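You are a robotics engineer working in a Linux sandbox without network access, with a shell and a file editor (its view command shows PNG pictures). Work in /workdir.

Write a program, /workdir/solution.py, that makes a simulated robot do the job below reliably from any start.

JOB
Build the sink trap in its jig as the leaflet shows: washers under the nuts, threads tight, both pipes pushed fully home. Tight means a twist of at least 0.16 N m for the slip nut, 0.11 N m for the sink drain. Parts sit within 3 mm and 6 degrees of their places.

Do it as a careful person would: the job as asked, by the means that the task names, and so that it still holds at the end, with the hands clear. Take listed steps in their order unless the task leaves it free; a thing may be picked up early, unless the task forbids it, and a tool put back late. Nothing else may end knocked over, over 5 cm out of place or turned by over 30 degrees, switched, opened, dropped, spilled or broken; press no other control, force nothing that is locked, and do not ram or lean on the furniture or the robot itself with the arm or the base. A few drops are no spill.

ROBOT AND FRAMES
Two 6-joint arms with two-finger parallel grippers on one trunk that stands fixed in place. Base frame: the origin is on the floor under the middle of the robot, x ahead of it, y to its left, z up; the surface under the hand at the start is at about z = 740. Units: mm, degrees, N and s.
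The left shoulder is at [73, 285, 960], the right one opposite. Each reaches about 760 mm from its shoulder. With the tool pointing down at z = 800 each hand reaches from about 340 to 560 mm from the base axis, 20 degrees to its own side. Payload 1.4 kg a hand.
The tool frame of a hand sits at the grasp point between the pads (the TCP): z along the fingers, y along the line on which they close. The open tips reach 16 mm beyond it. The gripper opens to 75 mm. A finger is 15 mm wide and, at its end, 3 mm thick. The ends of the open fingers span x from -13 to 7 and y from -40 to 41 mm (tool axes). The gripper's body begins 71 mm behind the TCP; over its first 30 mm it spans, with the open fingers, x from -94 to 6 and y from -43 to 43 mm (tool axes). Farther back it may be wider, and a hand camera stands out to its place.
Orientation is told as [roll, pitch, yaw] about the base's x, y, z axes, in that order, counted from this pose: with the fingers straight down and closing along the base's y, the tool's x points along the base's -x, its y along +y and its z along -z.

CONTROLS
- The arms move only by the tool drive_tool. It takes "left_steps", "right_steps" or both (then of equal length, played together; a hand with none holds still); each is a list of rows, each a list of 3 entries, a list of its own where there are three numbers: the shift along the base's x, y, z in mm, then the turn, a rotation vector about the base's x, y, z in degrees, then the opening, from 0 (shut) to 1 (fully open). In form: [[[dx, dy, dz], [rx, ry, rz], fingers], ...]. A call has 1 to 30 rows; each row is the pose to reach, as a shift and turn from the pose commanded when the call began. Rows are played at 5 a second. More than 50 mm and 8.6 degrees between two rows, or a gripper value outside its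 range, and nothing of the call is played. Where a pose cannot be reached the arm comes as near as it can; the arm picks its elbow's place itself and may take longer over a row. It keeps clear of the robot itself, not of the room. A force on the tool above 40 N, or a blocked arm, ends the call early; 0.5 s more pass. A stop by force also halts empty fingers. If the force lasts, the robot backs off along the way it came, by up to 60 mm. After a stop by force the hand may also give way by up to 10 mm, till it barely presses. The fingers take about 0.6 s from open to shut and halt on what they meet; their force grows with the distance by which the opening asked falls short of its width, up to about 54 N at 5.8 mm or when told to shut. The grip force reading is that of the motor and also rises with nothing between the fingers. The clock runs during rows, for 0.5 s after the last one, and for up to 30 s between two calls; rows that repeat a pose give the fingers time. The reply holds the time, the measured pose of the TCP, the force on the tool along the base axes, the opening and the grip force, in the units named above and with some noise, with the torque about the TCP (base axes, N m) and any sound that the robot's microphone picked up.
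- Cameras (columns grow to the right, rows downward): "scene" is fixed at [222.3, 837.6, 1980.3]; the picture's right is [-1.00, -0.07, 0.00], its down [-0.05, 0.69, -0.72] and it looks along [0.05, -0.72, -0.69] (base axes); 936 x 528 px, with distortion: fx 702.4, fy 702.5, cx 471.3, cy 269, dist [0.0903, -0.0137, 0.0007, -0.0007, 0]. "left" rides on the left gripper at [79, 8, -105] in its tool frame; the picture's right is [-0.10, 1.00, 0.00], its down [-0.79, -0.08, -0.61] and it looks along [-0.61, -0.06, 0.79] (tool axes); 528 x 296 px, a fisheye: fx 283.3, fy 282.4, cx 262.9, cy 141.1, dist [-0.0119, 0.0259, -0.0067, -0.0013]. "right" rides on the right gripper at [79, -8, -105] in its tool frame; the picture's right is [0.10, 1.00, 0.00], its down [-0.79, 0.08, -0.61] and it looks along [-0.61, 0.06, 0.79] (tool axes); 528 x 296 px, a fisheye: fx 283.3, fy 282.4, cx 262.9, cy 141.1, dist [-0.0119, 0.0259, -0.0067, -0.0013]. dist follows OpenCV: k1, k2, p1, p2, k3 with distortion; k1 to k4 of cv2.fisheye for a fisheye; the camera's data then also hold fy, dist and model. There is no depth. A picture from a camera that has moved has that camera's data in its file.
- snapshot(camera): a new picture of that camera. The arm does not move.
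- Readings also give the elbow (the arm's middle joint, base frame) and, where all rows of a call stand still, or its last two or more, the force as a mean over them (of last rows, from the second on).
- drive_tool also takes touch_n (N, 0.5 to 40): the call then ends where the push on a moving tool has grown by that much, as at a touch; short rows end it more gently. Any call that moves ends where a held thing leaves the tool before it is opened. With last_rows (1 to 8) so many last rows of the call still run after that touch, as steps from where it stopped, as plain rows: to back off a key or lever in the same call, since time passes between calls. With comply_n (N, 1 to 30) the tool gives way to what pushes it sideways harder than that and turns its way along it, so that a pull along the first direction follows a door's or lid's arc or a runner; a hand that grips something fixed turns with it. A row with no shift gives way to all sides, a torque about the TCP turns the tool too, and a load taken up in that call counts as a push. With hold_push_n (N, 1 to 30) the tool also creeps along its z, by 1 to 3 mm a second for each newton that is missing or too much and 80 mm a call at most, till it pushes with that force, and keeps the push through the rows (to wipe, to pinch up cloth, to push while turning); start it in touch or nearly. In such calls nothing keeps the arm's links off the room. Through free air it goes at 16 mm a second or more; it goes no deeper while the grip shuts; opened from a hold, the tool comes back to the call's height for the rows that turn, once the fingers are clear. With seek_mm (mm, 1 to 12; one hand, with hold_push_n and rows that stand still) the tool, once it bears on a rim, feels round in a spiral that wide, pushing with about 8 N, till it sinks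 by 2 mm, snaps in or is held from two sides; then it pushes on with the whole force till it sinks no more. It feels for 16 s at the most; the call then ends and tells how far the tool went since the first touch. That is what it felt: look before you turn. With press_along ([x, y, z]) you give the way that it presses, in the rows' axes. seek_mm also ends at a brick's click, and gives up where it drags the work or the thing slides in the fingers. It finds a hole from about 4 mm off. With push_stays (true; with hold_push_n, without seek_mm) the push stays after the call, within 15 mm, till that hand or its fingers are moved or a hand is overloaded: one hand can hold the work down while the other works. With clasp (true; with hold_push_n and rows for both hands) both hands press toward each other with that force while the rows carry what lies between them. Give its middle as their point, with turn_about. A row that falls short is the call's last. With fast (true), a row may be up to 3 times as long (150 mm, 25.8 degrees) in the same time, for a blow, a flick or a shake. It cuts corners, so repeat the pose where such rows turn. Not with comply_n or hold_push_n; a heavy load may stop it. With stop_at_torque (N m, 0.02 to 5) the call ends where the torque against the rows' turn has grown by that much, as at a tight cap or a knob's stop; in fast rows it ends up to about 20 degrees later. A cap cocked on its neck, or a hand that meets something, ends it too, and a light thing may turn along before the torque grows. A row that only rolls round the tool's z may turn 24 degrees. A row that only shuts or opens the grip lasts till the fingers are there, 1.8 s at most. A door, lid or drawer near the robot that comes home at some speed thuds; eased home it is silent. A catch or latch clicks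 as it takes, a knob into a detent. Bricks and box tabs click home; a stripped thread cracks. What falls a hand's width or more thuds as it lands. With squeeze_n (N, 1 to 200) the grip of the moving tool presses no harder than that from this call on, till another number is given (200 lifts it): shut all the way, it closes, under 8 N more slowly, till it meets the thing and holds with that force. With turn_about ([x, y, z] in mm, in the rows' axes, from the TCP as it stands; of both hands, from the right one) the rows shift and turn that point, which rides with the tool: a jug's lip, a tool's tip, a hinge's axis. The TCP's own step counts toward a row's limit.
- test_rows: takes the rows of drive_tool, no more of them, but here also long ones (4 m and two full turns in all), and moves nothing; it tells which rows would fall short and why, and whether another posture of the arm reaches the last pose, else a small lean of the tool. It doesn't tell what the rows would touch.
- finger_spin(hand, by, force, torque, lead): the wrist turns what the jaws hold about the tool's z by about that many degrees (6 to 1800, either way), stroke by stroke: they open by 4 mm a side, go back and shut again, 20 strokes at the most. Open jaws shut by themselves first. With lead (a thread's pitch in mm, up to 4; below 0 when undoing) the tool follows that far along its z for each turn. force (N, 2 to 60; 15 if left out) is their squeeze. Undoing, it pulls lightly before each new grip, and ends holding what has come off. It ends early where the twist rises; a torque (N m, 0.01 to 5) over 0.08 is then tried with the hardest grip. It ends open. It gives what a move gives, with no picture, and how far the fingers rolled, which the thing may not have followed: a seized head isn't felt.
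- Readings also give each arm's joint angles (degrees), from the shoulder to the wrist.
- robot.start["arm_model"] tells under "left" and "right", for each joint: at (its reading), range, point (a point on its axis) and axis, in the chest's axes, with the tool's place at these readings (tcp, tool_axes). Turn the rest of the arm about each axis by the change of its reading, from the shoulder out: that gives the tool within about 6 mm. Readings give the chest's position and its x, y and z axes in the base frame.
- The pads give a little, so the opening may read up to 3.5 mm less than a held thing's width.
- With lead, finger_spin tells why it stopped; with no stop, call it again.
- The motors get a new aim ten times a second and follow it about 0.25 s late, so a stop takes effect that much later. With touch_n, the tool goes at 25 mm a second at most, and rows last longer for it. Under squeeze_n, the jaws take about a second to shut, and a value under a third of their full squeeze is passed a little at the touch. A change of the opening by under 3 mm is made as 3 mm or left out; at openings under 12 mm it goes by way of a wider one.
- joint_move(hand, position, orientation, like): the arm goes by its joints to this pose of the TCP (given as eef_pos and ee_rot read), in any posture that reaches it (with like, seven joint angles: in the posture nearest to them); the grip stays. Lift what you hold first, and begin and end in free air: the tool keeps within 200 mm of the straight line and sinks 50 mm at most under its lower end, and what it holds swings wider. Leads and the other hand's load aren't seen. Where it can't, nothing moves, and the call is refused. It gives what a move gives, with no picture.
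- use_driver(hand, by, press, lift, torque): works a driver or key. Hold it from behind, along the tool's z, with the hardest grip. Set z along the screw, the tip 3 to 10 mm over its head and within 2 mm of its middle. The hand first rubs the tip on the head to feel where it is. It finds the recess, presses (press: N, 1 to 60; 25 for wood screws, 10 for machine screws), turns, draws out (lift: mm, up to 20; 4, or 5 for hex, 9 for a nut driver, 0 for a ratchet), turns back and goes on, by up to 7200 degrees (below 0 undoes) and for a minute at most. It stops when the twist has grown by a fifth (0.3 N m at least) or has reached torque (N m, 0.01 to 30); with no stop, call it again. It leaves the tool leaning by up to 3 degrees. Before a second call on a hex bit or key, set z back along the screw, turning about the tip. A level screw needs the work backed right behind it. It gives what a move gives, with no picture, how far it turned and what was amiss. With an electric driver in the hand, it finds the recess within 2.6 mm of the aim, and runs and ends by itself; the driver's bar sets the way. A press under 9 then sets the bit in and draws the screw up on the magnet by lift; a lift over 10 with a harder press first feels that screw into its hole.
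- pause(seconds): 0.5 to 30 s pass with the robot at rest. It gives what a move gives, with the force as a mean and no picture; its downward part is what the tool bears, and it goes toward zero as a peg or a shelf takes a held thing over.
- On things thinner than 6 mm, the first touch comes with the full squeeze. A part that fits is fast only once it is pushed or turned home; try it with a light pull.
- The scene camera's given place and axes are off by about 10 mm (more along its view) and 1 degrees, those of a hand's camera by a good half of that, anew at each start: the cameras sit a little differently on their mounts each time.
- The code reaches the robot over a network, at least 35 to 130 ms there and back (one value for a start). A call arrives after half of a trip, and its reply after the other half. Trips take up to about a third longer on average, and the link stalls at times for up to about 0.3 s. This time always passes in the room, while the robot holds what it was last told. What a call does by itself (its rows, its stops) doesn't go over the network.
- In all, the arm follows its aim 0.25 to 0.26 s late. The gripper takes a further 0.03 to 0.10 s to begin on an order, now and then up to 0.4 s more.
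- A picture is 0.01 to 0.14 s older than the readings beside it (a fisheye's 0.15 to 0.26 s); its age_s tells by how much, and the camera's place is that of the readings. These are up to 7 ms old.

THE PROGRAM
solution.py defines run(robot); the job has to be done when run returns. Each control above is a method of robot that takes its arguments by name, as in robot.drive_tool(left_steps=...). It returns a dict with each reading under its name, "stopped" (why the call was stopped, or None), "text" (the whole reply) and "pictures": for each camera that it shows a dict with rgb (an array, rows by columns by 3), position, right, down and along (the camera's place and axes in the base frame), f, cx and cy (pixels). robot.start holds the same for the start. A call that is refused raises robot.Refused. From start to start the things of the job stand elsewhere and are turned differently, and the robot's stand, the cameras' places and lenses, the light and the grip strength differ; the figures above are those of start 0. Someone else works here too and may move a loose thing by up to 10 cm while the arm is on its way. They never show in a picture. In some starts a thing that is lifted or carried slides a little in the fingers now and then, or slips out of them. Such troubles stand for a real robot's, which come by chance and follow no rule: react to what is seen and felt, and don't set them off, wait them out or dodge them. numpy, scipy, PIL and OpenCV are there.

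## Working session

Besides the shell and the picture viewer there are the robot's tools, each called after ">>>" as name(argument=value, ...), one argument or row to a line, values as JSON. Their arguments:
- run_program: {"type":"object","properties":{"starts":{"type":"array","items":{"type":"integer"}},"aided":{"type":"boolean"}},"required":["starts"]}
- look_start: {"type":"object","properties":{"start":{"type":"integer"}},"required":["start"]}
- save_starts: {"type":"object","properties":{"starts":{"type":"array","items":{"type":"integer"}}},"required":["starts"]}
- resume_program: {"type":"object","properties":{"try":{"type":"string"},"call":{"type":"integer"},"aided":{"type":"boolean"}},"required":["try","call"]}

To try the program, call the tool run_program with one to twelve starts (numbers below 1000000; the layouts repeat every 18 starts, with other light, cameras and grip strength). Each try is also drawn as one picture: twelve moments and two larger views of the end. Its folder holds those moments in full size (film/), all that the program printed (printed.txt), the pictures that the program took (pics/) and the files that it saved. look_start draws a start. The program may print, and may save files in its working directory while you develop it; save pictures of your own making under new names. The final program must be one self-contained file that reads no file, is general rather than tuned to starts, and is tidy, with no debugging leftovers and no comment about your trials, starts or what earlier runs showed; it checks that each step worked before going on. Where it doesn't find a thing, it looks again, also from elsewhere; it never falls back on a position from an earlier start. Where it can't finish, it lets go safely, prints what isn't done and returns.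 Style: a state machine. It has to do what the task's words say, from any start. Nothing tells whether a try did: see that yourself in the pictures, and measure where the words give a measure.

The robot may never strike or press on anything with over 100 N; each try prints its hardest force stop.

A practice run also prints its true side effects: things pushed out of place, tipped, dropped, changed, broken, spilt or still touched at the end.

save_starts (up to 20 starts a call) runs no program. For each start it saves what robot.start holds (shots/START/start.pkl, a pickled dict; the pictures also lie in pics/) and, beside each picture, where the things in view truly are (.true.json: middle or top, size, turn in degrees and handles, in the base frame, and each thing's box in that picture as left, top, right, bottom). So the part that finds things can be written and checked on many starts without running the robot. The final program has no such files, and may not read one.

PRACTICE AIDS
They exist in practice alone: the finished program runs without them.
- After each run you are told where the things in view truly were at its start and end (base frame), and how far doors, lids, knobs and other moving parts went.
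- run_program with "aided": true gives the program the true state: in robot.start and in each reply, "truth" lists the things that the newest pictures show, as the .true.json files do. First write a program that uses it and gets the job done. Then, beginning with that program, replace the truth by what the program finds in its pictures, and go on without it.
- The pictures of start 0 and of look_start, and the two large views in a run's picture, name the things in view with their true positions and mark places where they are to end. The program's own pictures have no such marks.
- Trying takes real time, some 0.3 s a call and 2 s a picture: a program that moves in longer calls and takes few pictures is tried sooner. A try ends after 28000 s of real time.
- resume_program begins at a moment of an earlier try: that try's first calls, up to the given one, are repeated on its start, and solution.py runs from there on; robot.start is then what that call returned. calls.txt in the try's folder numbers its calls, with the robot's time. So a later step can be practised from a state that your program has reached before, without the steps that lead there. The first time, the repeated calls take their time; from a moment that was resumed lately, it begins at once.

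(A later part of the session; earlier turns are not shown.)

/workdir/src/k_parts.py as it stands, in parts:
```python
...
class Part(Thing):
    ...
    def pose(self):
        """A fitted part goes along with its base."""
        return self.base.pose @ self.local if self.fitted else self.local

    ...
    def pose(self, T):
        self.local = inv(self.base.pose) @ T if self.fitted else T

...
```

>>> run_program(
  starts=[18,19,20,21,22,23,24,25,26],
  aided=true,
)

```text
start 18: the program ran to its end; ended at 2146 s after 1105 calls; force stops 0; side effects: none; picture: runs/059_start18/film.png
truly, at the start (base frame, mm): trap bend middle [417.0, -285.0, 760.0], turned -140.0 degrees; slip washer middle [204.0, -555.0, 767.0], turned -137.0 degrees; slip washer middle [153.0, -603.0, 767.0], turned -137.0 degrees; wall flange middle [635.0, -175.0, 748.0], turned -111.0 degrees; tailpiece gasket middle [102.0, -651.0, 767.0], turned -137.0 degrees; drain strainer middle [144.0, -486.0, 757.0], turned 79.0 degrees; slip nut middle [355.0, -113.0, 750.0], turned 49.0 degrees; slip nut middle [630.0, -320.0, 750.0], turned 127.0 degrees; chrome tailpiece middle [344.0, -588.0, 756.0], turned 3.0 degrees; wall arm middle [-11.0, -764.0, 756.0], turned -47.0 degrees; sink drain middle [493.0, -31.0, 759.0], turned 52.0 degrees; peg board middle [174.0, -632.0, 757.0], turned -137.0 degrees
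truly, at the end (base frame, mm): trap bend middle [393.0, -536.0, 790.0], turned 64.0 degrees; slip washer middle [319.0, -558.0, 789.0], turned 86.0 degrees; slip washer middle [364.0, -505.0, 834.0], turned 83.0 degrees; wall flange middle [635.0, -175.0, 748.0], turned -111.0 degrees; tailpiece gasket middle [102.0, -651.0, 767.0], turned -137.0 degrees; drain strainer middle [144.0, -486.0, 757.0], turned 79.0 degrees; slip nut middle [361.0, -505.0, 836.0], turned 119.0 degrees; slip nut middle [321.0, -558.0, 789.0], turned 95.0 degrees; chrome tailpiece middle [345.0, -614.0, 756.0], turned -87.0 degrees; wall arm middle [-11.0, -764.0, 756.0], turned -47.0 degrees; sink drain middle [493.0, -31.0, 759.0], turned 52.0 degrees; peg board middle [174.0, -632.0, 757.0], turned -137.0 degrees; trap leaflet middle [584.0, -668.0, 873.0], turned -126.0 degrees
Gave up: the slip nut was not found.
Not done: slip nut, tailpiece, wall arm, wall flange, gasket, sink drain, strainer.

start 19: the program ran to its end; ended at 1885 s after 1276 calls; force stops 0; side effects: none; picture: runs/059_start19/film.png
truly, at the start (base frame, mm): trap bend middle [517.0, 174.0, 760.0], turned -90.0 degrees; slip washer middle [471.0, -193.0, 767.0], turned -85.0 degrees; slip washer middle [476.0, -263.0, 767.0], turned -85.0 degrees; wall flange middle [489.0, 330.0, 748.0], turned -113.0 degrees; tailpiece gasket middle [482.0, -333.0, 767.0], turned -85.0 degrees; drain strainer middle [394.0, -252.0, 757.0], turned 10.0 degrees; slip nut middle [295.0, 123.0, 750.0], turned -59.0 degrees; slip nut middle [644.0, 113.0, 750.0], turned 88.0 degrees; chrome tailpiece middle [661.0, -154.0, 756.0], turned -165.0 degrees; wall arm middle [592.0, -501.0, 756.0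], turned -23.0 degrees; sink drain middle [331.0, 347.0, 759.0], turned -101.0 degrees; peg board middle [512.0, -265.0, 757.0], turned -85.0 degrees
truly, at the end (base frame, mm): trap bend middle [510.0, -25.0, 817.0], turned -90.0 degrees; slip washer middle [853.0, -643.0, 747.0], turned -80.0 degrees; wall flange middle [489.0, 330.0, 748.0], turned -113.0 degrees; tailpiece gasket middle [482.0, -333.0, 767.0], turned -85.0 degrees; drain strainer middle [394.0, -252.0, 757.0], turned 10.0 degrees; slip nut middle [509.0, -62.0, 864.0], turned 100.0 degrees; slip nut middle [509.0, 20.0, 878.0], turned -97.0 degrees; chrome tailpiece middle [670.0, -161.0, 756.0], turned 43.0 degrees; wall arm middle [592.0, -501.0, 756.0], turned -23.0 degrees; sink drain middle [331.0, 347.0, 759.0], turned -101.0 degrees; peg board middle [512.0, -265.0, 757.0], turned -85.0 degrees
Gave up: the fingers did not close on the tailpiece.
Not done: tailpiece, wall arm, wall flange, gasket, sink drain, strainer.

start 20: the program ran to its end; ended at 3449 s after 2007 calls; force stops 0; side effects: none; picture: runs/059_start20/film.png
truly, at the start (base frame, mm): trap bend middle [585.0, 273.0, 760.0], turned -93.0 degrees; slip washer middle [383.0, -86.0, 767.0], turned -103.0 degrees; slip washer middle [367.0, -154.0, 767.0], turned -103.0 degrees; wall flange middle [596.0, 476.0, 748.0], turned -172.0 degrees; tailpiece gasket middle [351.0, -222.0, 767.0], turned -103.0 degrees; drain strainer middle [622.0, 54.0, 757.0], turned 138.0 degrees; slip nut middle [485.0, 388.0, 750.0], turned -85.0 degrees; slip nut middle [417.0, 575.0, 750.0], turned -92.0 degrees; chrome tailpiece middle [421.0, -256.0, 770.0], turned 168.0 degrees; wall arm middle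 [493.0, -395.0, 756.0], turned -5.0 degrees; sink drain middle [724.0, 393.0, 759.0], turned 127.0 degrees; peg board middle [400.0, -167.0, 757.0], turned -103.0 degrees
truly, at the end (base frame, mm): trap bend middle [510.0, 75.0, 817.0], turned -90.0 degrees; wall flange middle [509.0, -75.0, 923.0], turned -166.0 degrees; tailpiece gasket middle [509.0, 126.0, 931.0], turned -66.0 degrees; drain strainer middle [622.0, 54.0, 757.0], turned 138.0 degrees; slip nut middle [509.0, 39.0, 865.0], turned 89.0 degrees; slip nut middle [509.0, 121.0, 877.0], turned 37.0 degrees; chrome tailpiece middle [509.0, 122.0, 892.0], turned -140.0 degrees; wall arm middle [509.0, -28.0, 890.0], turned -90.0 degrees; sink drain middle [508.0, 127.0, 942.0], turned 82.0 degrees; peg board middle [400.0, -167.0, 757.0], turned -103.0 degrees
Gave up: the strainer is not where it should be.
Not done: strainer.

start 21: the program ran to its end; ended at 3338 s after 2700 calls; force stops 0; side effects: none; picture: runs/059_start21/film.png
truly, at the start (base frame, mm): trap bend middle [462.0, 213.0, 760.0], turned -86.0 degrees; slip washer middle [400.0, -109.0, 767.0], turned -110.0 degrees; slip washer middle [375.0, -175.0, 767.0], turned -110.0 degrees; wall flange middle [515.0, 473.0, 748.0], turned 51.0 degrees; tailpiece gasket middle [351.0, -241.0, 767.0], turned -110.0 degrees; drain strainer middle [650.0, -163.0, 757.0], turned -48.0 degrees; slip nut middle [326.0, 272.0, 750.0], turned 149.0 degrees; slip nut middle [370.0, 443.0, 750.0], turned 153.0 degrees; chrome tailpiece middle [613.0, -283.0, 756.0], turned 68.0 degrees; wall arm middle [466.0, -449.0, 756.0], turned -23.0 degrees; sink drain middle [591.0, 356.0, 759.0], turned -114.0 degrees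; peg board middle [406.0, -192.0, 757.0], turned -110.0 degrees
truly, at the end (base frame, mm): trap bend middle [510.0, 25.0, 817.0], turned -90.0 degrees; slip washer middle [508.0, -18.0, 860.0], turned -89.0 degrees; wall flange middle [515.0, 473.0, 748.0], turned 51.0 degrees; tailpiece gasket middle [351.0, -241.0, 767.0], turned -110.0 degrees; drain strainer middle [650.0, -163.0, 757.0], turned -48.0 degrees; slip nut middle [508.0, 61.0, 883.0], turned -9.0 degrees; slip nut middle [508.0, -18.0, 859.0], turned -50.0 degrees; chrome tailpiece middle [507.0, 60.0, 899.0], turned 169.0 degrees; wall arm middle [535.0, -434.0, 756.0], turned 155.0 degrees; sink drain middle [591.0, 356.0, 759.0], turned -114.0 degrees; peg board middle [406.0, -192.0, 757.0], turned -110.0 degrees
Gave up: the wall arm sticks on its way in.
Not done: wall arm, wall flange, gasket, sink drain, strainer.

start 22: the program ran to its end; ended at 2759 s after 1344 calls; force stops 0; side effects: none; picture: runs/059_start22/film.png
truly, at the start (base frame, mm): trap bend middle [439.0, 243.0, 760.0], turned -82.0 degrees; slip washer middle [448.0, -98.0, 767.0], turned -98.0 degrees; slip washer middle [438.0, -167.0, 767.0], turned -98.0 degrees; wall flange middle [410.0, 603.0, 748.0], turned 153.0 degrees; tailpiece gasket middle [428.0, -236.0, 767.0], turned -98.0 degrees; drain strainer middle [606.0, -209.0, 757.0], turned 178.0 degrees; slip nut middle [515.0, 454.0, 750.0], turned -87.0 degrees; slip nut middle [533.0, 554.0, 750.0], turned 168.0 degrees; chrome tailpiece middle [640.0, 131.0, 756.0], turned 165.0 degrees; wall arm middle [462.0, -400.0, 756.0], turned 20.0 degrees; sink drain middle [606.0, 433.0, 759.0], turned -42.0 degrees;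 peg board middle [472.0, -177.0, 757.0], turned -98.0 degrees
truly, at the end (base frame, mm): trap bend middle [510.0, 75.0, 817.0], turned -91.0 degrees; slip washer middle [510.0, 112.0, 884.0], turned -46.0 degrees; slip washer middle [509.0, 33.0, 861.0], turned -92.0 degrees; wall flange middle [410.0, 603.0, 748.0], turned 153.0 degrees; tailpiece gasket middle [428.0, -236.0, 767.0], turned -98.0 degrees; drain strainer middle [606.0, -209.0, 757.0], turned 178.0 degrees; slip nut middle [509.0, 33.0, 860.0], turned 73.0 degrees; slip nut middle [510.0, 112.0, 883.0], turned -64.0 degrees; chrome tailpiece middle [640.0, 131.0, 756.0], turned 165.0 degrees; wall arm middle [462.0, -400.0, 756.0], turned 20.0 degrees; sink drain middle [606.0, 433.0, 759.0], turned -42.0 degrees; peg board middle [472.0, -177.0, 757.0], turned -98.0 degrees
Gave up: the tailpiece is not where it should be.
Not done: tailpiece, wall arm, wall flange, gasket, sink drain, strainer.

start 23: the program ran to its end; ended at 2581 s after 2086 calls; force stops 0; side effects: none; picture: runs/059_start23/film.png
truly, at the start (base frame, mm): trap bend middle [640.0, 215.0, 760.0], turned -91.0 degrees; slip washer middle [440.0, -155.0, 767.0], turned -93.0 degrees; slip washer middle [436.0, -225.0, 767.0], turned -93.0 degrees; wall flange middle [714.0, 398.0, 748.0], turned 102.0 degrees; tailpiece gasket middle [432.0, -295.0, 767.0], turned -93.0 degrees; drain strainer middle [512.0, 24.0, 769.0], turned -24.0 degrees; slip nut middle [503.0, 489.0, 750.0], turned -14.0 degrees; slip nut middle [513.0, 372.0, 750.0], turned 176.0 degrees; chrome tailpiece middle [539.0, -493.0, 756.0], turned 175.0 degrees; wall arm middle [584.0, -411.0, 756.0], turned 0.0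 degrees; sink drain middle [391.0, 289.0, 759.0], turned 141.0 degrees; peg board middle [471.0, -232.0, 757.0], turned -93.0 degrees
truly, at the end (base frame, mm): trap bend middle [560.0, 25.0, 817.0], turned -90.0 degrees; slip washer middle [558.0, 69.0, 880.0], turned -68.0 degrees; slip washer middle [559.0, -12.0, 865.0], turned -71.0 degrees; wall flange middle [714.0, 398.0, 748.0], turned 102.0 degrees; tailpiece gasket middle [432.0, -295.0, 767.0], turned -93.0 degrees; drain strainer middle [359.0, -87.0, 757.0], turned -44.0 degrees; slip nut middle [558.0, 69.0, 878.0], turned 136.0 degrees; slip nut middle [558.0, -12.0, 863.0], turned -22.0 degrees; chrome tailpiece middle [485.0, -9.0, 756.0], turned 0.0 degrees; wall arm middle [584.0, -411.0, 756.0], turned 0.0 degrees; sink drain middle [391.0, 289.0, 759.0], turned 141.0 degrees; peg board middle [471.0, -232.0, 757.0], turned -93.0 degrees
Gave up: the tailpiece does not go in.
Not done: tailpiece, wall arm, wall flange, gasket, sink drain, strainer.

start 24: the program ran to its end; ended at 1224 s after 710 calls; force stops 0; side effects: none; picture: runs/059_start24/film.png
truly, at the start (base frame, mm): trap bend middle [535.0, 215.0, 760.0], turned -101.0 degrees; slip washer middle [456.0, -204.0, 767.0], turned -84.0 degrees; slip washer middle [463.0, -273.0, 767.0], turned -84.0 degrees; wall flange middle [687.0, 375.0, 748.0], turned 91.0 degrees; tailpiece gasket middle [470.0, -343.0, 767.0], turned -84.0 degrees; drain strainer middle [428.0, -112.0, 757.0], turned -35.0 degrees; slip nut middle [403.0, 147.0, 750.0], turned 138.0 degrees; slip nut middle [692.0, 245.0, 750.0], turned -176.0 degrees; chrome tailpiece middle [647.0, -283.0, 756.0], turned 30.0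 degrees; wall arm middle [608.0, -491.0, 756.0], turned -21.0 degrees; sink drain middle [536.0, 346.0, 759.0], turned -26.0 degrees; peg board middle [498.0, -275.0, 757.0], turned -84.0 degrees
truly, at the end (base frame, mm): trap bend middle [510.0, -25.0, 817.0], turned -90.0 degrees; slip washer middle [512.0, -66.0, 862.0], turned -113.0 degrees; slip washer middle [513.0, 14.0, 883.0], turned -61.0 degrees; wall flange middle [687.0, 375.0, 748.0], turned 91.0 degrees; tailpiece gasket middle [470.0, -343.0, 767.0], turned -84.0 degrees; drain strainer middle [428.0, -112.0, 757.0], turned -35.0 degrees; slip nut middle [713.0, -6.0, 766.0], turned 174.0 degrees; slip nut middle [512.0, 14.0, 882.0], turned -20.0 degrees; chrome tailpiece middle [647.0, -283.0, 756.0], turned 30.0 degrees; wall arm middle [608.0, -491.0, 756.0], turned -21.0 degrees; sink drain middle [596.0, 425.0, 759.0], turned -26.0 degrees; peg board middle [498.0, -275.0, 757.0], turned -84.0 degrees
Gave up: the slip nut is not to be seen between the fingers.
Not done: slip nut, tailpiece, wall arm, wall flange, gasket, sink drain, strainer.

start 25: the program ran to its end; ended at 3464 s after 2554 calls; force stops 1, the hardest at 76 N; side effects: none; picture: runs/059_start25/film.png
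truly, at the start (base frame, mm): trap bend middle [442.0, 244.0, 760.0], turned -107.0 degrees; slip washer middle [464.0, -101.0, 767.0], turned -91.0 degrees; slip washer middle [463.0, -171.0, 767.0], turned -91.0 degrees; wall flange middle [434.0, 539.0, 748.0], turned 73.0 degrees; tailpiece gasket middle [462.0, -241.0, 767.0], turned -91.0 degrees; drain strainer middle [585.0, -36.0, 762.0], turned 41.0 degrees; slip nut middle [418.0, 102.0, 750.0], turned 33.0 degrees; slip nut middle [612.0, 270.0, 750.0], turned 45.0 degrees; chrome tailpiece middle [658.0, -102.0, 756.0], turned 16.0 degrees; wall arm middle [552.0, -378.0, 756.0], turned -7.0 degrees; sink drain middle [703.0, 486.0, 759.0], turned 118.0 degrees; peg board middle [498.0, -177.0, 757.0], turned -91.0 degrees
truly, at the end (base frame, mm): trap bend middle [510.0, 75.0, 817.0], turned -90.0 degrees; slip washer middle [510.0, 38.0, 866.0], turned -76.0 degrees; slip washer middle [453.0, 37.0, 757.0], turned -55.0 degrees; wall flange middle [434.0, 539.0, 748.0], turned 73.0 degrees; tailpiece gasket middle [462.0, -241.0, 767.0], turned -91.0 degrees; drain strainer middle [308.0, 43.0, 757.0], turned 70.0 degrees; slip nut middle [510.0, 38.0, 864.0], turned -173.0 degrees; slip nut middle [509.0, 119.0, 878.0], turned -151.0 degrees; chrome tailpiece middle [509.0, 121.0, 894.0], turned -101.0 degrees; wall arm middle [287.0, 302.0, 756.0], turned -133.0 degrees; sink drain middle [703.0, 486.0, 759.0], turned 118.0 degrees; peg board middle [498.0, -177.0, 757.0], turned -91.0 degrees
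Gave up: the wall arm sticks on its way in.
Not done: wall arm, wall flange, gasket, sink drain, strainer.

start 26: the program ran to its end; ended at 2113 s after 1308 calls; force stops 0; side effects: none; picture: runs/059_start26/film.png
truly, at the start (base frame, mm): trap bend middle [551.0, 113.0, 760.0], turned -89.0 degrees; slip washer middle [383.0, -225.0, 767.0], turned -62.0 degrees; slip washer middle [416.0, -287.0, 767.0], turned -62.0 degrees; wall flange middle [676.0, 403.0, 748.0], turned 130.0 degrees; tailpiece gasket middle [450.0, -349.0, 767.0], turned -62.0 degrees; drain strainer middle [490.0, -220.0, 771.0], turned 7.0 degrees; slip nut middle [307.0, 158.0, 750.0], turned 122.0 degrees; slip nut middle [519.0, 295.0, 750.0], turned -47.0 degrees; chrome tailpiece middle [394.0, -447.0, 756.0], turned 101.0 degrees; wall arm middle [724.0, -448.0, 756.0], turned -30.0 degrees; sink drain middle [706.0, 239.0, 759.0], turned -55.0 degrees; peg board middle [449.0, -275.0, 757.0], turned -62.0 degrees
truly, at the end (base frame, mm): trap bend middle [560.0, -75.0, 817.0], turned -90.0 degrees; slip washer middle [557.0, -34.0, 882.0], turned -46.0 degrees; slip washer middle [558.0, -114.0, 864.0], turned -56.0 degrees; wall flange middle [676.0, 403.0, 748.0], turned 130.0 degrees; tailpiece gasket middle [450.0, -349.0, 767.0], turned -62.0 degrees; drain strainer middle [490.0, -220.0, 771.0], turned 7.0 degrees; slip nut middle [558.0, -114.0, 862.0], turned -91.0 degrees; slip nut middle [558.0, -33.0, 880.0], turned 114.0 degrees; chrome tailpiece middle [295.0, -39.0, 756.0], turned 80.0 degrees; wall arm middle [724.0, -448.0, 756.0], turned -30.0 degrees; sink drain middle [706.0, 239.0, 759.0], turned -55.0 degrees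; peg board middle [449.0, -275.0, 757.0], turned -62.0 degrees
Gave up: the tailpiece sticks on its way in.
Not done: tailpiece, wall arm, wall flange, gasket, sink drain, strainer.
```

```bash
cd /workdir; for s in 18 19; do echo == $s; grep -v "#\|STATE plan\|STATE choose\|STATE handle\|reached" runs/059_start$s/log.txt | cut -c1-170 | head -130; done
```

```text
== 18
0 STATE survey  t=0 cpu=1
73 STATE take_stock  t=166 cpu=10
113 STOCK board:135,-639,747/0 bend:401,-305,760/87 washe:172,-564,768/6 washe:118,-608,766/0 nut:613,-365,750/0 nut:356,-133,750/0 tailp:309,-610,755/90 arm:-63,-763,755
113 PLAN trap bend pick l z116 t42 j3=48 o22 | pass>r z97 | place r z97 t30 j3=135 o22
118   spotted trap bend 0.79 [-0.3  0.4 -2.6 -0.2  0.8  0.4]
126   closed 42.2 43 53.4
128 PLAN trap bend pass>r z97 | place r z97 t30 j3=135 o22
154   closed 42.2 43 53.9
159 PLAN trap bend place r z99 t31 j3=137 o22
159 STATE bring trap bend t=362 cpu=51
163    look depth -76.8 side 1.1 tilt 0.4 F [ 0. -1.  1.] w 42.2
163 STATE cradle trap bend t=372 cpu=52
166    look depth -67.7 side 1.4 tilt 0.6 F [ 0. -1. -0.] w 42.2
175    look depth -64.2 side 0.5 tilt 1.4 F [ 1. -1. -0.] w 42.2
178    advance 0 depth -2.3 side 1.7 tilt 0.8 F [ 0. -1. -1.] w 42.2
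179    advance 0 depth -0.9 side 1.8 tilt 1.0 F [-2. -0.  1.] w 42.2
180    advance 0 depth -0.8 side 1.7 tilt 1.0 F [-3.  0.  4.] w 42.2
181    advance 0 depth -0.8 side 1.8 tilt 1.0 F [-3.  1.  4.] w 42.2
182    advance 6 depth -0.5 side 2.5 tilt 1.0 F [-3. -0.  9.] w 42.2
183    advance 6 depth -0.4 side 2.7 tilt 1.1 F [-4. -1.  9.] w 42.2
184    look depth -0.0 side 0.8 tilt 1.0 F [-4. -1.  9.] w 42.2
190   released 0.87 [ 4.9 -0.1 -0.2  0.5 -3.4 -0.7] bend 343 -449 817 y-135 t3
190 STATE examine trap bend t=399 cpu=53
195 EXAMINED trap bend -1.3 2.1 4.4 bend [ 6.3 -0.1  1.5  0.7 -4.2 -1. ] bend 343 -449 817 y-135 t3
195 PLAN slip washer pick r z15 t8 j3=126 o22 | place r z15 t13 j3=110 o22
199   spotted slip washer 0.84 [-3.1 -0.9  1.  -6.8 -1.7  0.7]
212   closed 36.9 38 4.1
214 PLAN slip washer place r z14 t13 j3=110 o22
214 STATE bring slip washer t=433 cpu=55
217    look depth -18.7 side 2.2 tilt 1.3 F [-1.  0.  1.] w 36.9
217 STATE drop_in slip washer t=442 cpu=56
219    look depth -8.7 side 0.6 tilt 0.9 F [-0.  1. -0.] w 36.9
226    look depth -5.3 side 0.2 tilt 1.2 F [ 1. -1. -0.] w 36.9
227    advance 0 depth -3.6 side 0.4 tilt 1.5 F [ 0.  1. -0.] w 36.9
228    advance 0 depth -0.3 side 1.0 tilt 2.1 F [ 1.  0. -1.] w 36.9
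229    advance 0 depth 1.7 side 0.3 tilt 2.2 F [-2.  1. -0.] w 36.9
230    look depth 1.7 side 0.0 tilt 0.5 F [-2.  1. -0.] w 36.9
236   released 0.96 [-0.1 -0.4 -1.3 -0.1 -0.  -0. ] washer 374 -418 880 y-84 t3
236 STATE examine slip washer t=459 cpu=57
240 EXAMINED slip washer 1.6 0.3 1.6 bend [ 4.1 -0.1  1.2  0.1 -3.4 -0.6] washer 374 -418 880 y-84 t3
240 PLAN slip washer pick r z15 t15 j3=127 o22 | place r z15 t14 j3=119 o22
244   spotted slip washer 0.83 [-3.1 -1.4  4.4 -1.6  0.5  0.1]
254   closed 37.0 38 6.6
256 PLAN slip washer place r z15 t14 j3=119 o22
256 STATE bring slip washer t=489 cpu=58
259    look depth -17.8 side 2.1 tilt 0.4 F [1. 1. 2.] w 37.0
259 STATE drop_in slip washer t=495 cpu=59
267    look depth -10.5 side 0.6 tilt 1.9 F [-2.  1. -0.] w 37.0
276    look depth -8.1 side 0.0 tilt 2.3 F [-0.  1.  0.] w 37.0
277    advance 0 depth -7.2 side 0.9 tilt 2.4 F [-0.  1. -0.] w 37.0
278    advance 0 depth -4.2 side 0.3 tilt 2.7 F [-1. -0. -1.] w 37.0
279    advance 0 depth -2.2 side 0.4 tilt 3.1 F [ 0. -1. -0.] w 37.0
280    advance 0 depth 0.9 side 0.9 tilt 3.3 F [-2.  0.  0.] w 37.0
281    look depth 0.6 side 0.4 tilt 3.3 F [-2.  0.  0.] w 37.0
287   released 0.96 [-0.   0.5 -1.3 -0.1  0.   0. ] washer 317 -475 865 y-85 t3
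287 STATE examine slip washer t=521 cpu=60
291 EXAMINED slip washer 1.4 0.8 0.5 bend [ 4.  -0.3  0.8  0.4 -3.4 -0.5] washer 317 -475 865 y-85 t3
291 PLAN slip nut pick r z16 t29 j3=71 o22 | place r z16 t28 j3=129 o22
295   spotted slip nut 0.88 [-1.6  1.6 -1.8 -0.4 -0.9  0.1]
304   closed 50.5 51 54.2
306 PLAN slip nut place r z16 t30 j3=130 o22
306 STATE bring slip nut t=547 cpu=61
309    look depth -30.7 side 1.6 tilt 0.3 F [ 3. -0.  0.] w 50.5
309 STATE set_on_thread slip nut t=553 cpu=62
313    look depth -24.2 side 1.1 tilt 1.0 F [-0.  0.  0.] w 50.5
322    look depth -20.6 side 1.4 tilt 2.1 F [ 0.  0. -1.] w 50.5
331    look depth -19.6 side 0.3 tilt 1.9 F [ 1. -0. -1.] w 50.5
332    advance 0 depth -15.3 side 0.7 tilt 2.7 F [ 1. -0. -0.] w 50.5
333    advance 0 depth -11.3 side 0.5 tilt 3.1 F [ 0. -0. -0.] w 50.5
334    advance 0 depth -9.6 side 0.2 tilt 3.4 F [-0.  0.  1.] w 50.5
335    advance 0 depth -9.7 side 0.1 tilt 3.4 F [ 0.  0. -0.] w 50.5
336    advance 0 depth -9.7 side 0.1 tilt 3.4 F [-0.  0. -0.] w 50.5
337    look depth -9.7 side 0.0 tilt 3.6 F [-0.  0. -0.] w 50.5
338    advance 0 depth -7.3 side 0.6 tilt 4.0 F [-0. -1.  1.] w 50.5
339    advance 0 depth -6.9 side 0.7 tilt 3.8 F [-1. -0.  0.] w 50.5
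340    advance 0 depth -6.8 side 0.7 tilt 3.8 F [-1.  1.  0.] w 50.5
341    advance 0 depth -5.9 side 1.3 tilt 3.9 F [-0.  1.  1.] w 50.5
342    advance 0 depth -6.0 side 1.3 tilt 3.9 F [-1.  1.  1.] w 50.5
343    advance 0 depth -5.9 side 1.4 tilt 3.9 F [-0.  2.  1.] w 50.5
344    advance 4 depth -5.3 side 1.3 tilt 4.0 F [-0.  2.  3.] w 50.5
345    advance 4 depth -5.2 side 1.4 tilt 4.0 F [-1.  0.  5.] w 50.5
346    advance 4 depth -5.2 side 1.4 tilt 4.1 F [0. 2. 5.] w 50.5
347    look depth -5.7 side 0.2 tilt 0.1 F [0. 2. 5.] w 50.5
348 STATE tighten slip nut t=588 cpu=63
348 grasp 36.61 right 11.52 51 150
356 stroke depth -6.04 twist 0.05 [-3.  2. -0.] w 50.9
364 stroke depth -5.09 twist 0.11 [-3.  2.  2.] w 50.5
372 stroke depth -4.13 twist 0.09 [-2. -0.  1.] w 51.1
380 stroke depth -3.13 twist 0.06 [-4.  2.  1.] w 50.7
388 stroke depth -1.81 twist 0.09 [-4.  2.  1.] w 50.5
396 stroke depth -0.95 twist 0.33 [-2.  0.  1.] w 51.1
405 STOPPED drive_tool stopped in row 30 (right hand): the held thing left the tool; the commanded pose is now the measured one
405 TROUBLE the hand was stopped while turning the slip nut
405 STATE recover slip nut t=729 cpu=65
407 STATE examine slip nut t=733 cpu=65
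412 EXAMINED slip nut -2.5 2.0 2.2 bend [ 4.2  1.1  1.1  1.6 -4.  -0.3] nut 373 -416 878 y-66 t5
412 STATE tighten slip nut t=741 cpu=66
412 grasp 42.68 right 2.88 51 120
422 STOPPED drive_tool stopped in row 19 (right hand): the held thing left the tool; the commanded pose is now the measured one
422 TROUBLE the hand was stopped while turning the slip nut
422 STATE recover slip nut t=761 cpu=67
425 STATE examine slip nut t=766 cpu=67
430 EXAMINED slip nut -3.8 1.6 2.8 bend [ 1.5  1.2  1.   1.5 -1.6 -0.8] nut 371 -418 880 y-66 t2
430 STATE tighten slip nut t=777 cpu=69
430 grasp 53.7 right 11.06 51 150
443 stroke depth -3.14 twist 0.27 [ 4. -0.  2.] w 50.5
452 STOPPED drive_tool stopped in row 19 (right hand): the held thing left the tool; the commanded pose is now the measured one
452 TROUBLE the hand was stopped while turning the slip nut
452 STATE recover slip nut t=824 cpu=72
455 STATE examine slip nut t=828 cpu=72
460 EXAMINED slip nut -6.0 2.6 2.5 bend [ 2.   1.6  0.4  1.8 -1.5 -1.1] nut 370 -419 881 y-66 t2
460 STATE tighten slip nut t=837 cpu=73
460 grasp 58.34 right 20.13 51 120
474 stroke depth -2.43 twist 0.68 [-2. -0. -1.] w 50.5
483 STOPPED drive_tool stopped in row 21 (right hand): the held thing left the tool; the commanded pose is now the measured one
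483 TROUBLE the hand was stopped while turning the slip nut
483 STATE recover slip nut t=883 cpu=75
485 STATE examine slip nut t=886 cpu=75
490 EXAMINED slip nut -2.0 1.4 2.0 bend [-2.7  0.8  0.4  1.4  2.8 -0.8] nut 367 -421 883 y-66 t3
490 STATE tighten slip nut t=894 cpu=76
490 grasp 63.42 right 42.53 51 150
501 stroke depth -0.13 twist 0.68 [-2. -0.  0.] w 51.1
509 stroke depth -0.01 twist 0.33 [-1.  4.  1.] w 48.5
513 STATE examine slip nut t=941 cpu=77
513 EXAMINED slip nut 0.0 0.0 0.0 bend [-0.6 -0.5  0.  -0.7  0.7 -0.9] nut 371 -423 882 y-66 t2
513 PLAN slip nut pick r z15 t0 j3=103 o22 | place r z15 t0 j3=104 o14
517   spotted slip nut 0.76 [-2.8 -2.2  2.5  1.7 -1.2 -0.2]
525   closed 50.2 51 54.2
527 PLAN slip nut place r z16 t0 j3=104 o14
527 STATE bring slip nut t=961 cpu=78
== 19
0 STATE survey  t=0 cpu=1
70 STATE take_stock  t=165 cpu=10
114 STOCK board:507,-286,747/0 bend:526,155,760/86 washe:471,-211,766/0 washe:474,-282,766/0 nut:653,94,750/0 nut:306,107,750/0 tailp:662,-181,755/90 arm:578,-529,755/90 
114 PLAN trap bend pick l z117 t11 j3=89 o22 | pass>r z97 | place r z97 t30 j3=85 o22
118   spotted trap bend 0.83 [-0.5  2.8 -1.9 -0.3  0.2 -0.1]
128   closed 42.2 43 53.0
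130 PLAN trap bend pass>r z97 | place r z97 t30 j3=85 o22
148   closed 42.2 43 52.7
153 PLAN trap bend place r z98 t30 j3=86 o22
153 STATE bring trap bend t=365 cpu=41
155    look depth -77.4 side 2.8 tilt 0.8 F [-5. -2. -0.] w 42.2
155 STATE cradle trap bend t=372 cpu=42
159    look depth -65.7 side 1.8 tilt 0.9 F [1. 0. 0.] w 42.2
162    look depth -63.2 side 0.3 tilt 0.8 F [-2. -1. -1.] w 42.2
165    advance 0 depth -4.3 side 0.8 tilt 0.1 F [ 1.  0. -1.] w 42.2
166    advance 0 depth -2.9 side 1.2 tilt 0.3 F [-1. -1. -1.] w 42.2
167    advance 0 depth -3.0 side 0.1 tilt 0.2 F [-1. -0.  0.] w 42.2
168    advance 0 depth -2.8 side 1.1 tilt 0.2 F [ 2.  1. -0.] w 42.2
169    advance 6 depth -1.0 side 1.9 tilt 0.2 F [0. 0. 4.] w 42.2
170    advance 6 depth -0.8 side 1.6 tilt 0.1 F [-0. -0.  5.] w 42.2
171    advance 6 depth -0.8 side 1.7 tilt 0.2 F [ 0. -0.  5.] w 42.2
172    look depth 0.3 side 0.9 tilt 0.4 F [ 0. -0.  5.] w 42.2
178   released 0.89 [ 1.5 -0.7  0.3 -0.1 -0.8 -0.2] bend 510 -25 817 y-90 t1
178 STATE examine trap bend t=396 cpu=43
183 EXAMINED trap bend -0.4 0.9 0.8 bend [ 1.6 -0.6  0.4 -0.4 -0.7 -0.1] bend 510 -25 817 y-90 t1
183 PLAN slip washer pick r z15 t37 j3=125 o22 | place r z15 t36 j3=75 o22
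186   spotted slip washer 0.73 [-1.4 -0.2 -0.7 -0.4 -1.3  0. ]
197   closed 37.4 38 6.4
199 PLAN slip washer place r z15 t38 j3=79 o22
199 STATE bring slip washer t=427 cpu=46
202    look depth -15.8 side 3.4 tilt 1.5 F [-3. -2. -0.] w 37.4
202 STATE drop_in slip washer t=433 cpu=47
211    look depth -9.5 side 1.3 tilt 1.2 F [-1.  1. -0.] w 37.4
215    look depth -5.8 side 1.3 tilt 0.9 F [1. 0. 1.] w 37.4
221    look depth -5.9 side 0.3 tilt 0.8 F [2. 2. 1.] w 37.4
222    advance 0 depth -4.8 side 0.9 tilt 0.7 F [1. 1. 0.] w 37.4
223    advance 0 depth -5.2 side 0.7 tilt 1.2 F [2. 1. 0.] w 37.4
224    advance 0 depth -4.3 side 1.1 tilt 0.9 F [2. 1. 1.] w 37.4
225    advance 0 depth -4.2 side 0.9 tilt 1.1 F [-1. -1.  0.] w 37.4
226    advance 0 depth -1.7 side 0.4 tilt 0.6 F [-2. -2. -1.] w 37.4
227    advance 0 depth -0.7 side 1.3 tilt 0.3 F [ 0.  0. -0.] w 37.4
228    advance 0 depth -1.0 side 1.6 tilt 0.8 F [2. 1. 1.] w 37.4
229    advance 0 depth -0.2 side 0.9 tilt 0.7 F [1. 0. 0.] w 37.4
230    advance 0 depth -0.2 side 0.3 tilt 0.5 F [1. 1. 0.] w 37.4
231    advance 0 depth 0.7 side 0.3 tilt 0.5 F [ 0.  0. -1.] w 37.4
232    look depth 0.4 side 0.6 tilt 0.8 F [ 0.  0. -1.] w 37.4
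238   released 0.81 [-0.   0.8 -1.7  0.1  0.3  0. ] washer 510 16 882 y-57 t1
238 STATE examine slip washer t=468 cpu=49
242 EXAMINED slip washer 1.6 0.4 0.7 bend [ 0.9 -0.7  0.3 -0.2 -1.1 -0. ] washer 510 16 882 y-57 t1
242 PLAN slip washer pick r z15 t30 j3=118 o22 | place r z15 t29 j3=80 o22
246   spotted slip washer 0.74 [-1.7  0.7 -0.5  0.1 -0.7  0. ]
260   closed 37.4 38 6.7
262 PLAN slip washer place r z15 t28 j3=80 o22
262 STATE bring slip washer t=503 cpu=51
265    look depth -24.3 side 6.6 tilt 1.5 F [-2. -2.  1.] w 37.4
265 STATE drop_in slip washer t=509 cpu=52
269    look depth -9.6 side 0.3 tilt 1.2 F [2. 0. 0.] w 37.4
278    look depth -7.3 side 0.3 tilt 1.4 F [-2. -1. -1.] w 37.4
279    advance 0 depth -5.2 side 0.3 tilt 1.6 F [-1. -1. -0.] w 37.4
280    advance 0 depth -2.7 side 0.6 tilt 2.0 F [-1. -0. -0.] w 37.4
281    advance 0 depth 2.5 side 1.5 tilt 2.6 F [-1. -0. -1.] w 37.4
282    look depth 0.7 side 0.6 tilt 8.1 F [-1. -0. -1.] w 37.4
288   released 0.82 [ 0.4 -0.5 -0.9 -7.4 -1.9 -0. ] washer 508 -66 864 y-58 t6
288 STATE examine slip washer t=532 cpu=54
292 EXAMINED slip washer 0.5 1.5 7.9 bend [-0.9  1.1  0.5  1.5  0.7 -0.3] washer 508 -66 864 y-58 t6
292 STATE take_out slip washer t=539 cpu=56
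292 grasp 331.07 right 31.39 38 0
305 TROUBLE the slip washer did not sit right
305 STATE recover slip washer t=559 cpu=57
308 PLAN slip washer place r z15 t38 j3=82 o22
308 STATE bring slip washer t=562 cpu=57
310    look depth -19.2 side 2.5 tilt 0.1 F [ 1. -1.  2.] w 37.4
310 STATE drop_in slip washer t=566 cpu=58
315    look depth -9.8 side 1.7 tilt 0.5 F [1. 0. 0.] w 37.4
324    look depth -5.1 side 1.7 tilt 1.3 F [1. 0. 0.] w 37.4
330    look depth -5.5 side 0.2 tilt 1.0 F [-0. -1. -0.] w 37.4
331    advance 0 depth -1.7 side 0.4 tilt 1.2 F [-2. -2. -1.] w 37.4
332    advance 0 depth 1.9 side 2.9 tilt 0.8 F [ 1.  1. -0.] w 37.4
333    look depth 0.3 side 0.5 tilt 1.5 F [ 1.  1. -0.] w 37.4
339   released 0.9 [ 0.3  0.6 -1.3  0.2 -0.1 -0. ] washer 509 -68 861 y-112 t3
339 STATE examine slip washer t=594 cpu=59
343 EXAMINED slip washer 1.4 0.7 0.2 bend [-1.8  0.8  0.1  1.2  2.4  0.2] washer 509 -68 861 y-112 t3
343 PLAN slip nut pick l z15 t44 j3=66 o22 | place l z15 t45 j3=87 o22
347   spotted slip nut 0.86 [ 0.5  0.5 -4.4  0.4 -0.2 -0. ]
363   closed 50.0 51 52.4
365 PLAN slip nut place l z15 t47 j3=90 o22
365 STATE bring slip nut t=633 cpu=61
366 SOUND heard thud
367    look depth -32.0 side 5.2 tilt 1.0 F [ 4. -3. -0.] w 50.0
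367 STATE set_on_thread slip nut t=637 cpu=62
370    look depth -23.5 side 1.0 tilt 1.1 F [ 1. -1.  0.] w 50.0
377    look depth -20.6 side 0.6 tilt 1.3 F [ 1. -0. -0.] w 50.0
378    advance 0 depth -15.4 side 1.0 tilt 1.8 F [ 0.  0. -1.] w 50.0
379    advance 0 depth -12.8 side 1.7 tilt 1.7 F [-1.  1. -0.] w 50.0
380    advance 0 depth -8.9 side 1.5 tilt 2.1 F [ 1. -1.  0.] w 50.0
381    look depth -9.0 side 1.0 tilt 2.4 F [ 1. -1.  0.] w 50.0
382    advance 0 depth -6.5 side 2.3 tilt 2.7 F [-0.  1. -1.] w 50.0
383    advance 0 depth -6.3 side 2.5 tilt 2.3 F [-0.  0. -0.] w 50.0
384    advance 0 depth -6.4 side 2.9 tilt 2.3 F [ 1. -2. -0.] w 50.0
385    advance 4 depth -7.5 side 2.9 tilt 2.1 F [ 0. -0.  3.] w 50.0
386    advance 4 depth -7.4 side 2.8 tilt 2.1 F [ 3. -2.  4.] w 50.0
387    look depth -5.8 side 0.4 tilt 0.7 F [ 3. -2.  4.] w 50.0
388 STATE tighten slip nut t=656 cpu=62
388 grasp 75.38 left 53.77 51 90
396 stroke depth -6.49 twist 0.12 [-4.  2.  3.] w 51.1
403 stroke depth -5.65 twist 0.1 [-4.  2.  1.] w 50.7
410 stroke depth -5.15 twist 0.11 [-4.  1.  2.] w 50.7
417 stroke depth -4.67 twist 0.11 [-5.  2.  3.] w 50.7
424 stroke depth -5.45 twist 0.1 [-5.  2.  1.] w 50.3
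430 stroke depth -6.47 twist 0.09 [-3.  2.  4.] w 50.3
436 stroke depth -7.12 twist 0.1 [-5.  2.  2.] w 50.3
442 stroke depth -8.06 twist 0.13 [-4.  1.  4.] w 50.3
446 TROUBLE the slip nut is not to be seen between the fingers
446 STATE recover slip nut t=781 cpu=66
448 STATE examine slip nut t=785 cpu=66
453 EXAMINED slip nut -3.7 2.4 1.4 bend [ 4.2 -1.5 -0.1 -1.3 -4.2 -0.3] nut 511 19 879 y91 t4
453 STATE tighten slip nut t=795 cpu=67
453 grasp 77.79 left 35.96 51 90
464 stroke depth -1.58 twist 0.12 [-5.  3.  1.] w 50.3
470 stroke depth -1.14 twist 0.31 [-6.  2.  2.] w 50.7
478 stroke depth -0.62 twist 0.59 [-5.  0.  2.] w 51.1
482 STATE examine slip nut t=851 cpu=69
482 EXAMINED slip nut 0.0 0.0 0.0 bend [ 5.8 -0.5 -0.2 -0.3 -5.3 -0.3] nut 511 20 878 y-98 t5
482 PLAN slip nut pick r z16 t29 j3=101 o22 | place r z16 t26 j3=76 o22
487   spotted slip nut 0.87 [ 2.9  5.9  2.8  1.3 -0.9  0. ]
495   closed 50.3 51 53.1
497 PLAN slip nut place r z15 t27 j3=79 o22
497 STATE bring slip nut t=876 cpu=70
499    look depth -6.3 side 45.7 tilt 16.6 F [-2.  2. -4.] w 50.3
499 STATE set_on_thread slip nut t=880 cpu=71
```

```bash
cd /workdir; cat > dev/brief.sh <<'E'
#!/bin/bash
# usage: brief.sh run start [from-call] [to-call]
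grep "TROUBLE\|EXAMINED\|STOPPED\|SOUND\|CRASH\|PLAN.*None\|HALT${X:+\|$X}" /workdir/runs/$1_start$2/log.txt | awk -v a=${3:-0} -v b=${4:-99999} '$1>=a && $1<=b' | sed 's/; the commanded pose.*//; s/drive_tool stopped in //; s/bend \[\([^]]*\)\]//; s/EXAMINED/EX/; s/TROUBLE/!!/; s/slip //g; s/  */ /g' | cut -c1-${W:-110}
E
chmod +x dev/brief.sh; for s in 18 19 20 21; do echo == $s; dev/brief.sh 059 $s $([ $s -lt 20 ] && echo 520); done
```

```text
== 18
575 !! the nut sticks on its way in
604 !! the nut sticks on its way in
658 !! the nut is not to be seen between the fingers
669 !! the nut is not in the trap
755 !! the nut was not found
834 !! the nut was not found
920 !! the nut was not found
1012 !! the nut was not found
1101 !! the nut was not found
== 19
622 EX nut 0.0 0.0 0.0 nut 513 -76 865 y99 t15
941 !! the tailpiece sticks on its way in
1002 !! the tailpiece sticks on its way in
1074 !! the tailpiece sticks on its way in
1150 !! the fingers did not close on the tailpiece
1158 EX tailpiece -18.6 2.6 19.4 tailpiece 670 -161 756 y43 t90
1171 !! the fingers did not close on the tailpiece
1182 EX tailpiece -14.5 3.5 18.2 tailpiece 670 -161 756 y43 t90
1197 !! the fingers did not close on the tailpiece
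1209 EX tailpiece -14.8 2.7 21.7 tailpiece 670 -161 756 y43 t90
1225 !! the fingers did not close on the tailpiece
1236 EX tailpiece -14.1 4.8 27.9 tailpiece 670 -161 756 y43 t90
1250 !! the fingers did not close on the tailpiece
1259 EX tailpiece -12.2 5.5 21.4 tailpiece 670 -161 756 y43 t90
1272 !! the fingers did not close on the tailpiece
== 20
192 EX trap bend -0.3 0.6 1.0 bend 510 75 817 y-90 t1
248 EX washer 1.8 0.3 0.2 washer 510 117 882 y-73 t2
297 EX washer 1.5 0.7 0.5 washer 510 37 864 y-74 t2
411 STOPPED row 21 (left hand): the held thing left the tool
411 !! the hand was stopped while turning the nut
418 EX nut -2.0 1.8 1.7 nut 508 120 877 y37 t5
444 STOPPED row 18 (left hand): the held thing left the tool
444 !! the hand was stopped while turning the nut
452 EX nut -0.8 1.2 1.8 nut 508 120 878 y37 t5
464 STOPPED row 25 (left hand): the held thing left the tool
464 !! the hand was stopped while turning the nut
471 EX nut -2.6 1.3 2.4 nut 508 120 877 y37 t5
483 STOPPED row 19 (left hand): the held thing left the tool
483 !! the hand was stopped while turning the nut
490 EX nut -2.1 1.5 2.3 nut 508 120 878 y37 t5
504 STOPPED row 16 (left hand): the held thing left the tool
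504 !! the hand was stopped while turning the nut
512 EX nut -1.3 1.9 1.5 nut 512 119 878 y37 t4
541 STOPPED row 22 (left hand): the held thing left the tool
541 !! the hand was stopped while turning the nut
549 EX nut -0.9 1.3 1.0 nut 512 110 884 y37 t5
574 EX nut 0.0 0.0 0.0 nut 511 113 883 y37 t2
711 EX nut 0.0 0.0 0.0 nut 509 32 858 y89 t4
824 SOUND heard snap
830 EX tailpiece 0.2 0.1 0.6 tailpiece 507 116 896 y-139 t2
966 STOPPED row 4 (left hand): the arm was blocked
968 SOUND heard snap
979 EX wall arm 1.2 0.5 2.3 arm 512 -37 875 y-89 t3
1087 EX wall flange 2.9 1.0 3.6 flange 514 -90 899 y179 t87
1106 EX wall flange 1.8 1.0 2.9 flange 514 -92 898 y176 t87
1133 EX wall flange 0.1 1.1 2.2 flange 514 -93 898 y173 t86
1226 EX gasket 0.6 1.8 0.2 gasket 514 107 938 y-68 t4
1528 EX sink drain 0.0 0.0 0.0 drain 508 127 942 y82 t6
1528 PLAN strainer None
1528 !! the strainer is not where it should be
1581 PLAN strainer None
1581 !! the strainer is not where it should be
1642 PLAN strainer None
1642 !! the strainer is not where it should be
1701 PLAN strainer None
1701 !! the strainer is not where it should be
1760 PLAN strainer None
1760 !! the strainer is not where it should be
1823 PLAN strainer None
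1823 !! the strainer is not where it should be
1883 PLAN strainer None
1883 !! the strainer is not where it should be
1940 PLAN strainer None
1940 !! the strainer is not where it should be
2004 PLAN strainer None
2004 !! the strainer is not where it should be
== 21
191 EX trap bend -0.7 0.8 0.9 bend 510 25 817 y-90 t1
241 EX washer 1.4 1.0 9.7 washer 509 67 884 y-88 t10
254 !! the washer did not sit right
291 EX washer 2.7 1.0 0.6 washer 508 68 881 y-129 t3
362 EX washer 1.7 0.5 1.9 washer 508 -13 865 y-83 t3
483 EX nut 0.0 0.0 0.0 nut 509 69 878 y-10 t4
621 STOPPED row 16 (left hand): the held thing left the tool
621 !! the hand was stopped while turning the nut
628 EX nut -1.4 1.3 1.4 nut 511 -18 859 y-34 t4
654 EX nut 0.0 0.0 0.0 nut 509 -18 858 y-51 t4
743 !! the tailpiece sticks on its way in
788 !! the tailpiece sticks on its way in
874 !! the tailpiece sticks on its way in
1045 !! the tailpiece sticks on its way in
1084 !! the tailpiece sticks on its way in
1114 !! the tailpiece sticks on its way in
1172 !! the tailpiece sticks on its way in
1238 SOUND heard snap
1247 EX tailpiece 0.6 0.2 0.5 tailpiece 511 69 894 y169 t3
1375 !! the wall arm sticks on its way in
1572 !! the wall arm does not go in
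1762 !! the wall arm does not go in
1984 !! the wall arm does not go in
2194 !! the wall arm does not go in
2392 !! the wall arm does not go in
2524 !! the wall arm sticks on its way in
2567 !! the wall arm sticks on its way in
2691 !! the wall arm sticks on its way in
```

```bash
cd /workdir; for s in 22 23 24 25 26; do echo == $s; dev/brief.sh 059 $s; done
```

```text
== 22
185 EX trap bend -0.3 0.3 0.6 bend 510 75 817 y-90 t0
251 EX washer 1.6 0.3 0.1 washer 511 116 883 y-75 t1
305 EX washer 1.3 0.6 0.3 washer 512 36 863 y-80 t2
424 !! the nut did not sit right
457 !! the fingers did not close on the nut
463 EX nut -3.2 1.8 2.1 nut 509 118 880 y-28 t2
484 EX nut 0.0 0.0 0.0 nut 510 119 878 y-64 t4
610 EX nut 0.0 0.0 0.0 nut 509 33 860 y73 t2
617 PLAN tailpiece None
617 !! the tailpiece is not where it should be
708 PLAN tailpiece None
708 !! the tailpiece is not where it should be
799 PLAN tailpiece None
799 !! the tailpiece is not where it should be
891 PLAN tailpiece None
891 !! the tailpiece is not where it should be
982 PLAN tailpiece None
982 !! the tailpiece is not where it should be
1081 PLAN tailpiece None
1081 !! the tailpiece is not where it should be
1170 PLAN tailpiece None
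1170 !! the tailpiece is not where it should be
1261 PLAN tailpiece None
1261 !! the tailpiece is not where it should be
1341 PLAN tailpiece None
1341 !! the tailpiece is not where it should be
== 23
200 EX trap bend -0.4 0.4 1.0 bend 560 25 817 y-90 t1
281 EX washer 0.3 0.9 3.1 washer 563 67 883 y-59 t3
322 EX washer 1.2 0.9 0.4 washer 562 -14 864 y-72 t2
442 EX nut 0.0 0.0 0.0 nut 561 70 877 y135 t5
588 EX nut 0.0 0.0 0.0 nut 559 -18 858 y-23 t4
707 !! the tailpiece sticks on its way in
911 !! the tailpiece does not go in
951 !! the tailpiece sticks on its way in
1175 !! the tailpiece does not go in
1424 !! the tailpiece does not go in
1456 !! the tailpiece sticks on its way in
1543 !! the tailpiece sticks on its way in
1771 !! the tailpiece does not go in
2076 !! the tailpiece does not go in
== 24
172 EX trap bend -0.6 0.8 0.7 bend 510 -25 817 y-90 t0
245 EX washer 1.5 0.5 0.1 washer 512 18 881 y-56 t3
309 EX washer 0.7 0.8 5.8 washer 511 -64 865 y-67 t6
317 !! the washer did not sit right
357 EX washer 1.5 0.3 0.1 washer 511 -64 864 y-98 t2
479 EX nut 0.0 0.0 0.0 nut 509 20 878 y-20 t5
483 STOPPED row 1 (right hand): the arm was blocked (hand on something outside)
483 !! the right arm was stopped on its way
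543 !! the nut is not to be seen between the fingers
555 EX nut 7.6 0.5 4.3 nut 510 14 882 y-20 t1
565 !! the fingers did not close on the nut
578 EX nut 8.6 3.7 6.0 nut 510 14 882 y-20 t1
588 !! the nut is not to be seen between the fingers
597 EX nut 10.1 4.6 6.2 nut 510 14 882 y-20 t1
612 !! the fingers did not close on the nut
621 EX nut 16.9 5.1 13.1 nut 511 15 881 y-20 t0
632 !! the nut is not to be seen between the fingers
642 EX nut 20.4 6.8 13.9 nut 511 15 881 y-20 t0
661 !! the nut is not to be seen between the fingers
674 EX nut 19.8 7.3 13.6 nut 512 14 882 y-20 t2
684 !! the nut is not to be seen between the fingers
696 EX nut 20.9 7.4 14.9 nut 512 14 882 y-20 t2
706 !! the nut is not to be seen between the fingers
== 25
220 EX trap bend -0.8 1.5 1.0 bend 510 75 817 y-91 t1
295 EX washer 0.8 3.7 14.4 washer 514 116 883 y-59 t14
307 !! the washer did not sit right
339 EX washer 1.1 0.4 0.3 washer 512 117 882 y-25 t2
397 EX washer 1.4 0.6 0.3 washer 509 38 865 y-65 t4
472 SOUND heard thud
561 STOPPED row 25 (left hand): the held thing left the tool
561 !! the hand was stopped while turning the nut
568 EX nut -1.8 1.6 1.5 nut 512 112 883 y-151 t3
623 STOPPED row 16 (left hand): the held thing left the tool
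623 !! the hand was stopped while turning the nut
630 EX nut -1.4 1.5 1.6 nut 512 119 878 y-151 t4
643 STOPPED row 22 (left hand): the held thing left the tool
643 !! the hand was stopped while turning the nut
651 EX nut -3.5 1.8 1.6 nut 508 120 877 y-151 t5
665 STOPPED row 21 (left hand): the held thing left the tool
665 !! the hand was stopped while turning the nut
666 STOPPED row 1 (left hand): the held thing left the tool
672 EX nut -2.7 1.7 1.7 nut 508 120 878 y-151 t5
682 STOPPED row 22 (left hand): the held thing left the tool
682 !! the hand was stopped while turning the nut
689 EX nut -1.8 1.3 2.1 nut 509 120 878 y-151 t5
701 STOPPED row 25 (left hand): the held thing left the tool
701 !! the hand was stopped while turning the nut
708 EX nut -2.1 1.6 2.0 nut 508 120 878 y-151 t5
734 EX nut 0.0 0.0 0.0 nut 508 120 878 y-151 t4
810 STOPPED row 3 (left hand): the force on the tool passed its limit at 76 N (the readings are from after the
810 !! the hand was stopped while fitting the nut
811 !! the left arm cannot reach that far
925 EX nut 0.0 0.0 0.0 nut 510 32 858 y-174 t4
1049 !! the tailpiece sticks on its way in
1215 SOUND heard snap
1239 EX tailpiece 1.7 0.5 2.9 tailpiece 512 120 894 y-101 t4
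1448 !! the wall arm does not go in
1608 !! the wall arm does not go in
1771 !! the wall arm does not go in
1907 !! the wall arm sticks on its way in
2071 !! the wall arm sticks on its way in
2116 !! the wall arm sticks on its way in
2214 !! the wall arm sticks on its way in
2489 !! the wall arm does not go in
2542 !! the wall arm sticks on its way in
== 26
181 EX trap bend -0.6 0.9 0.9 bend 560 -75 817 y-90 t1
231 EX washer 1.7 0.4 0.4 washer 561 -33 882 y-42 t1
283 EX washer 1.0 0.3 0.2 washer 560 -114 864 y-39 t1
457 EX nut 0.0 0.0 0.0 nut 558 -30 878 y113 t5
610 EX nut 0.0 0.0 0.0 nut 560 -118 858 y-91 t4
632 STOPPED row 6 (right hand): the held thing left the tool
632 !! the right arm was stopped on its way
732 STOPPED row 1 (right hand): the held thing left the tool
732 SOUND heard thud
732 !! the right arm was stopped on its way
879 !! the tailpiece sticks on its way in
1095 !! the tailpiece does not go in
1125 !! the tailpiece sticks on its way in
1183 !! the tailpiece sticks on its way in
1225 !! the tailpiece sticks on its way in
1262 !! the tailpiece sticks on its way in
1298 !! the tailpiece sticks on its way in
```

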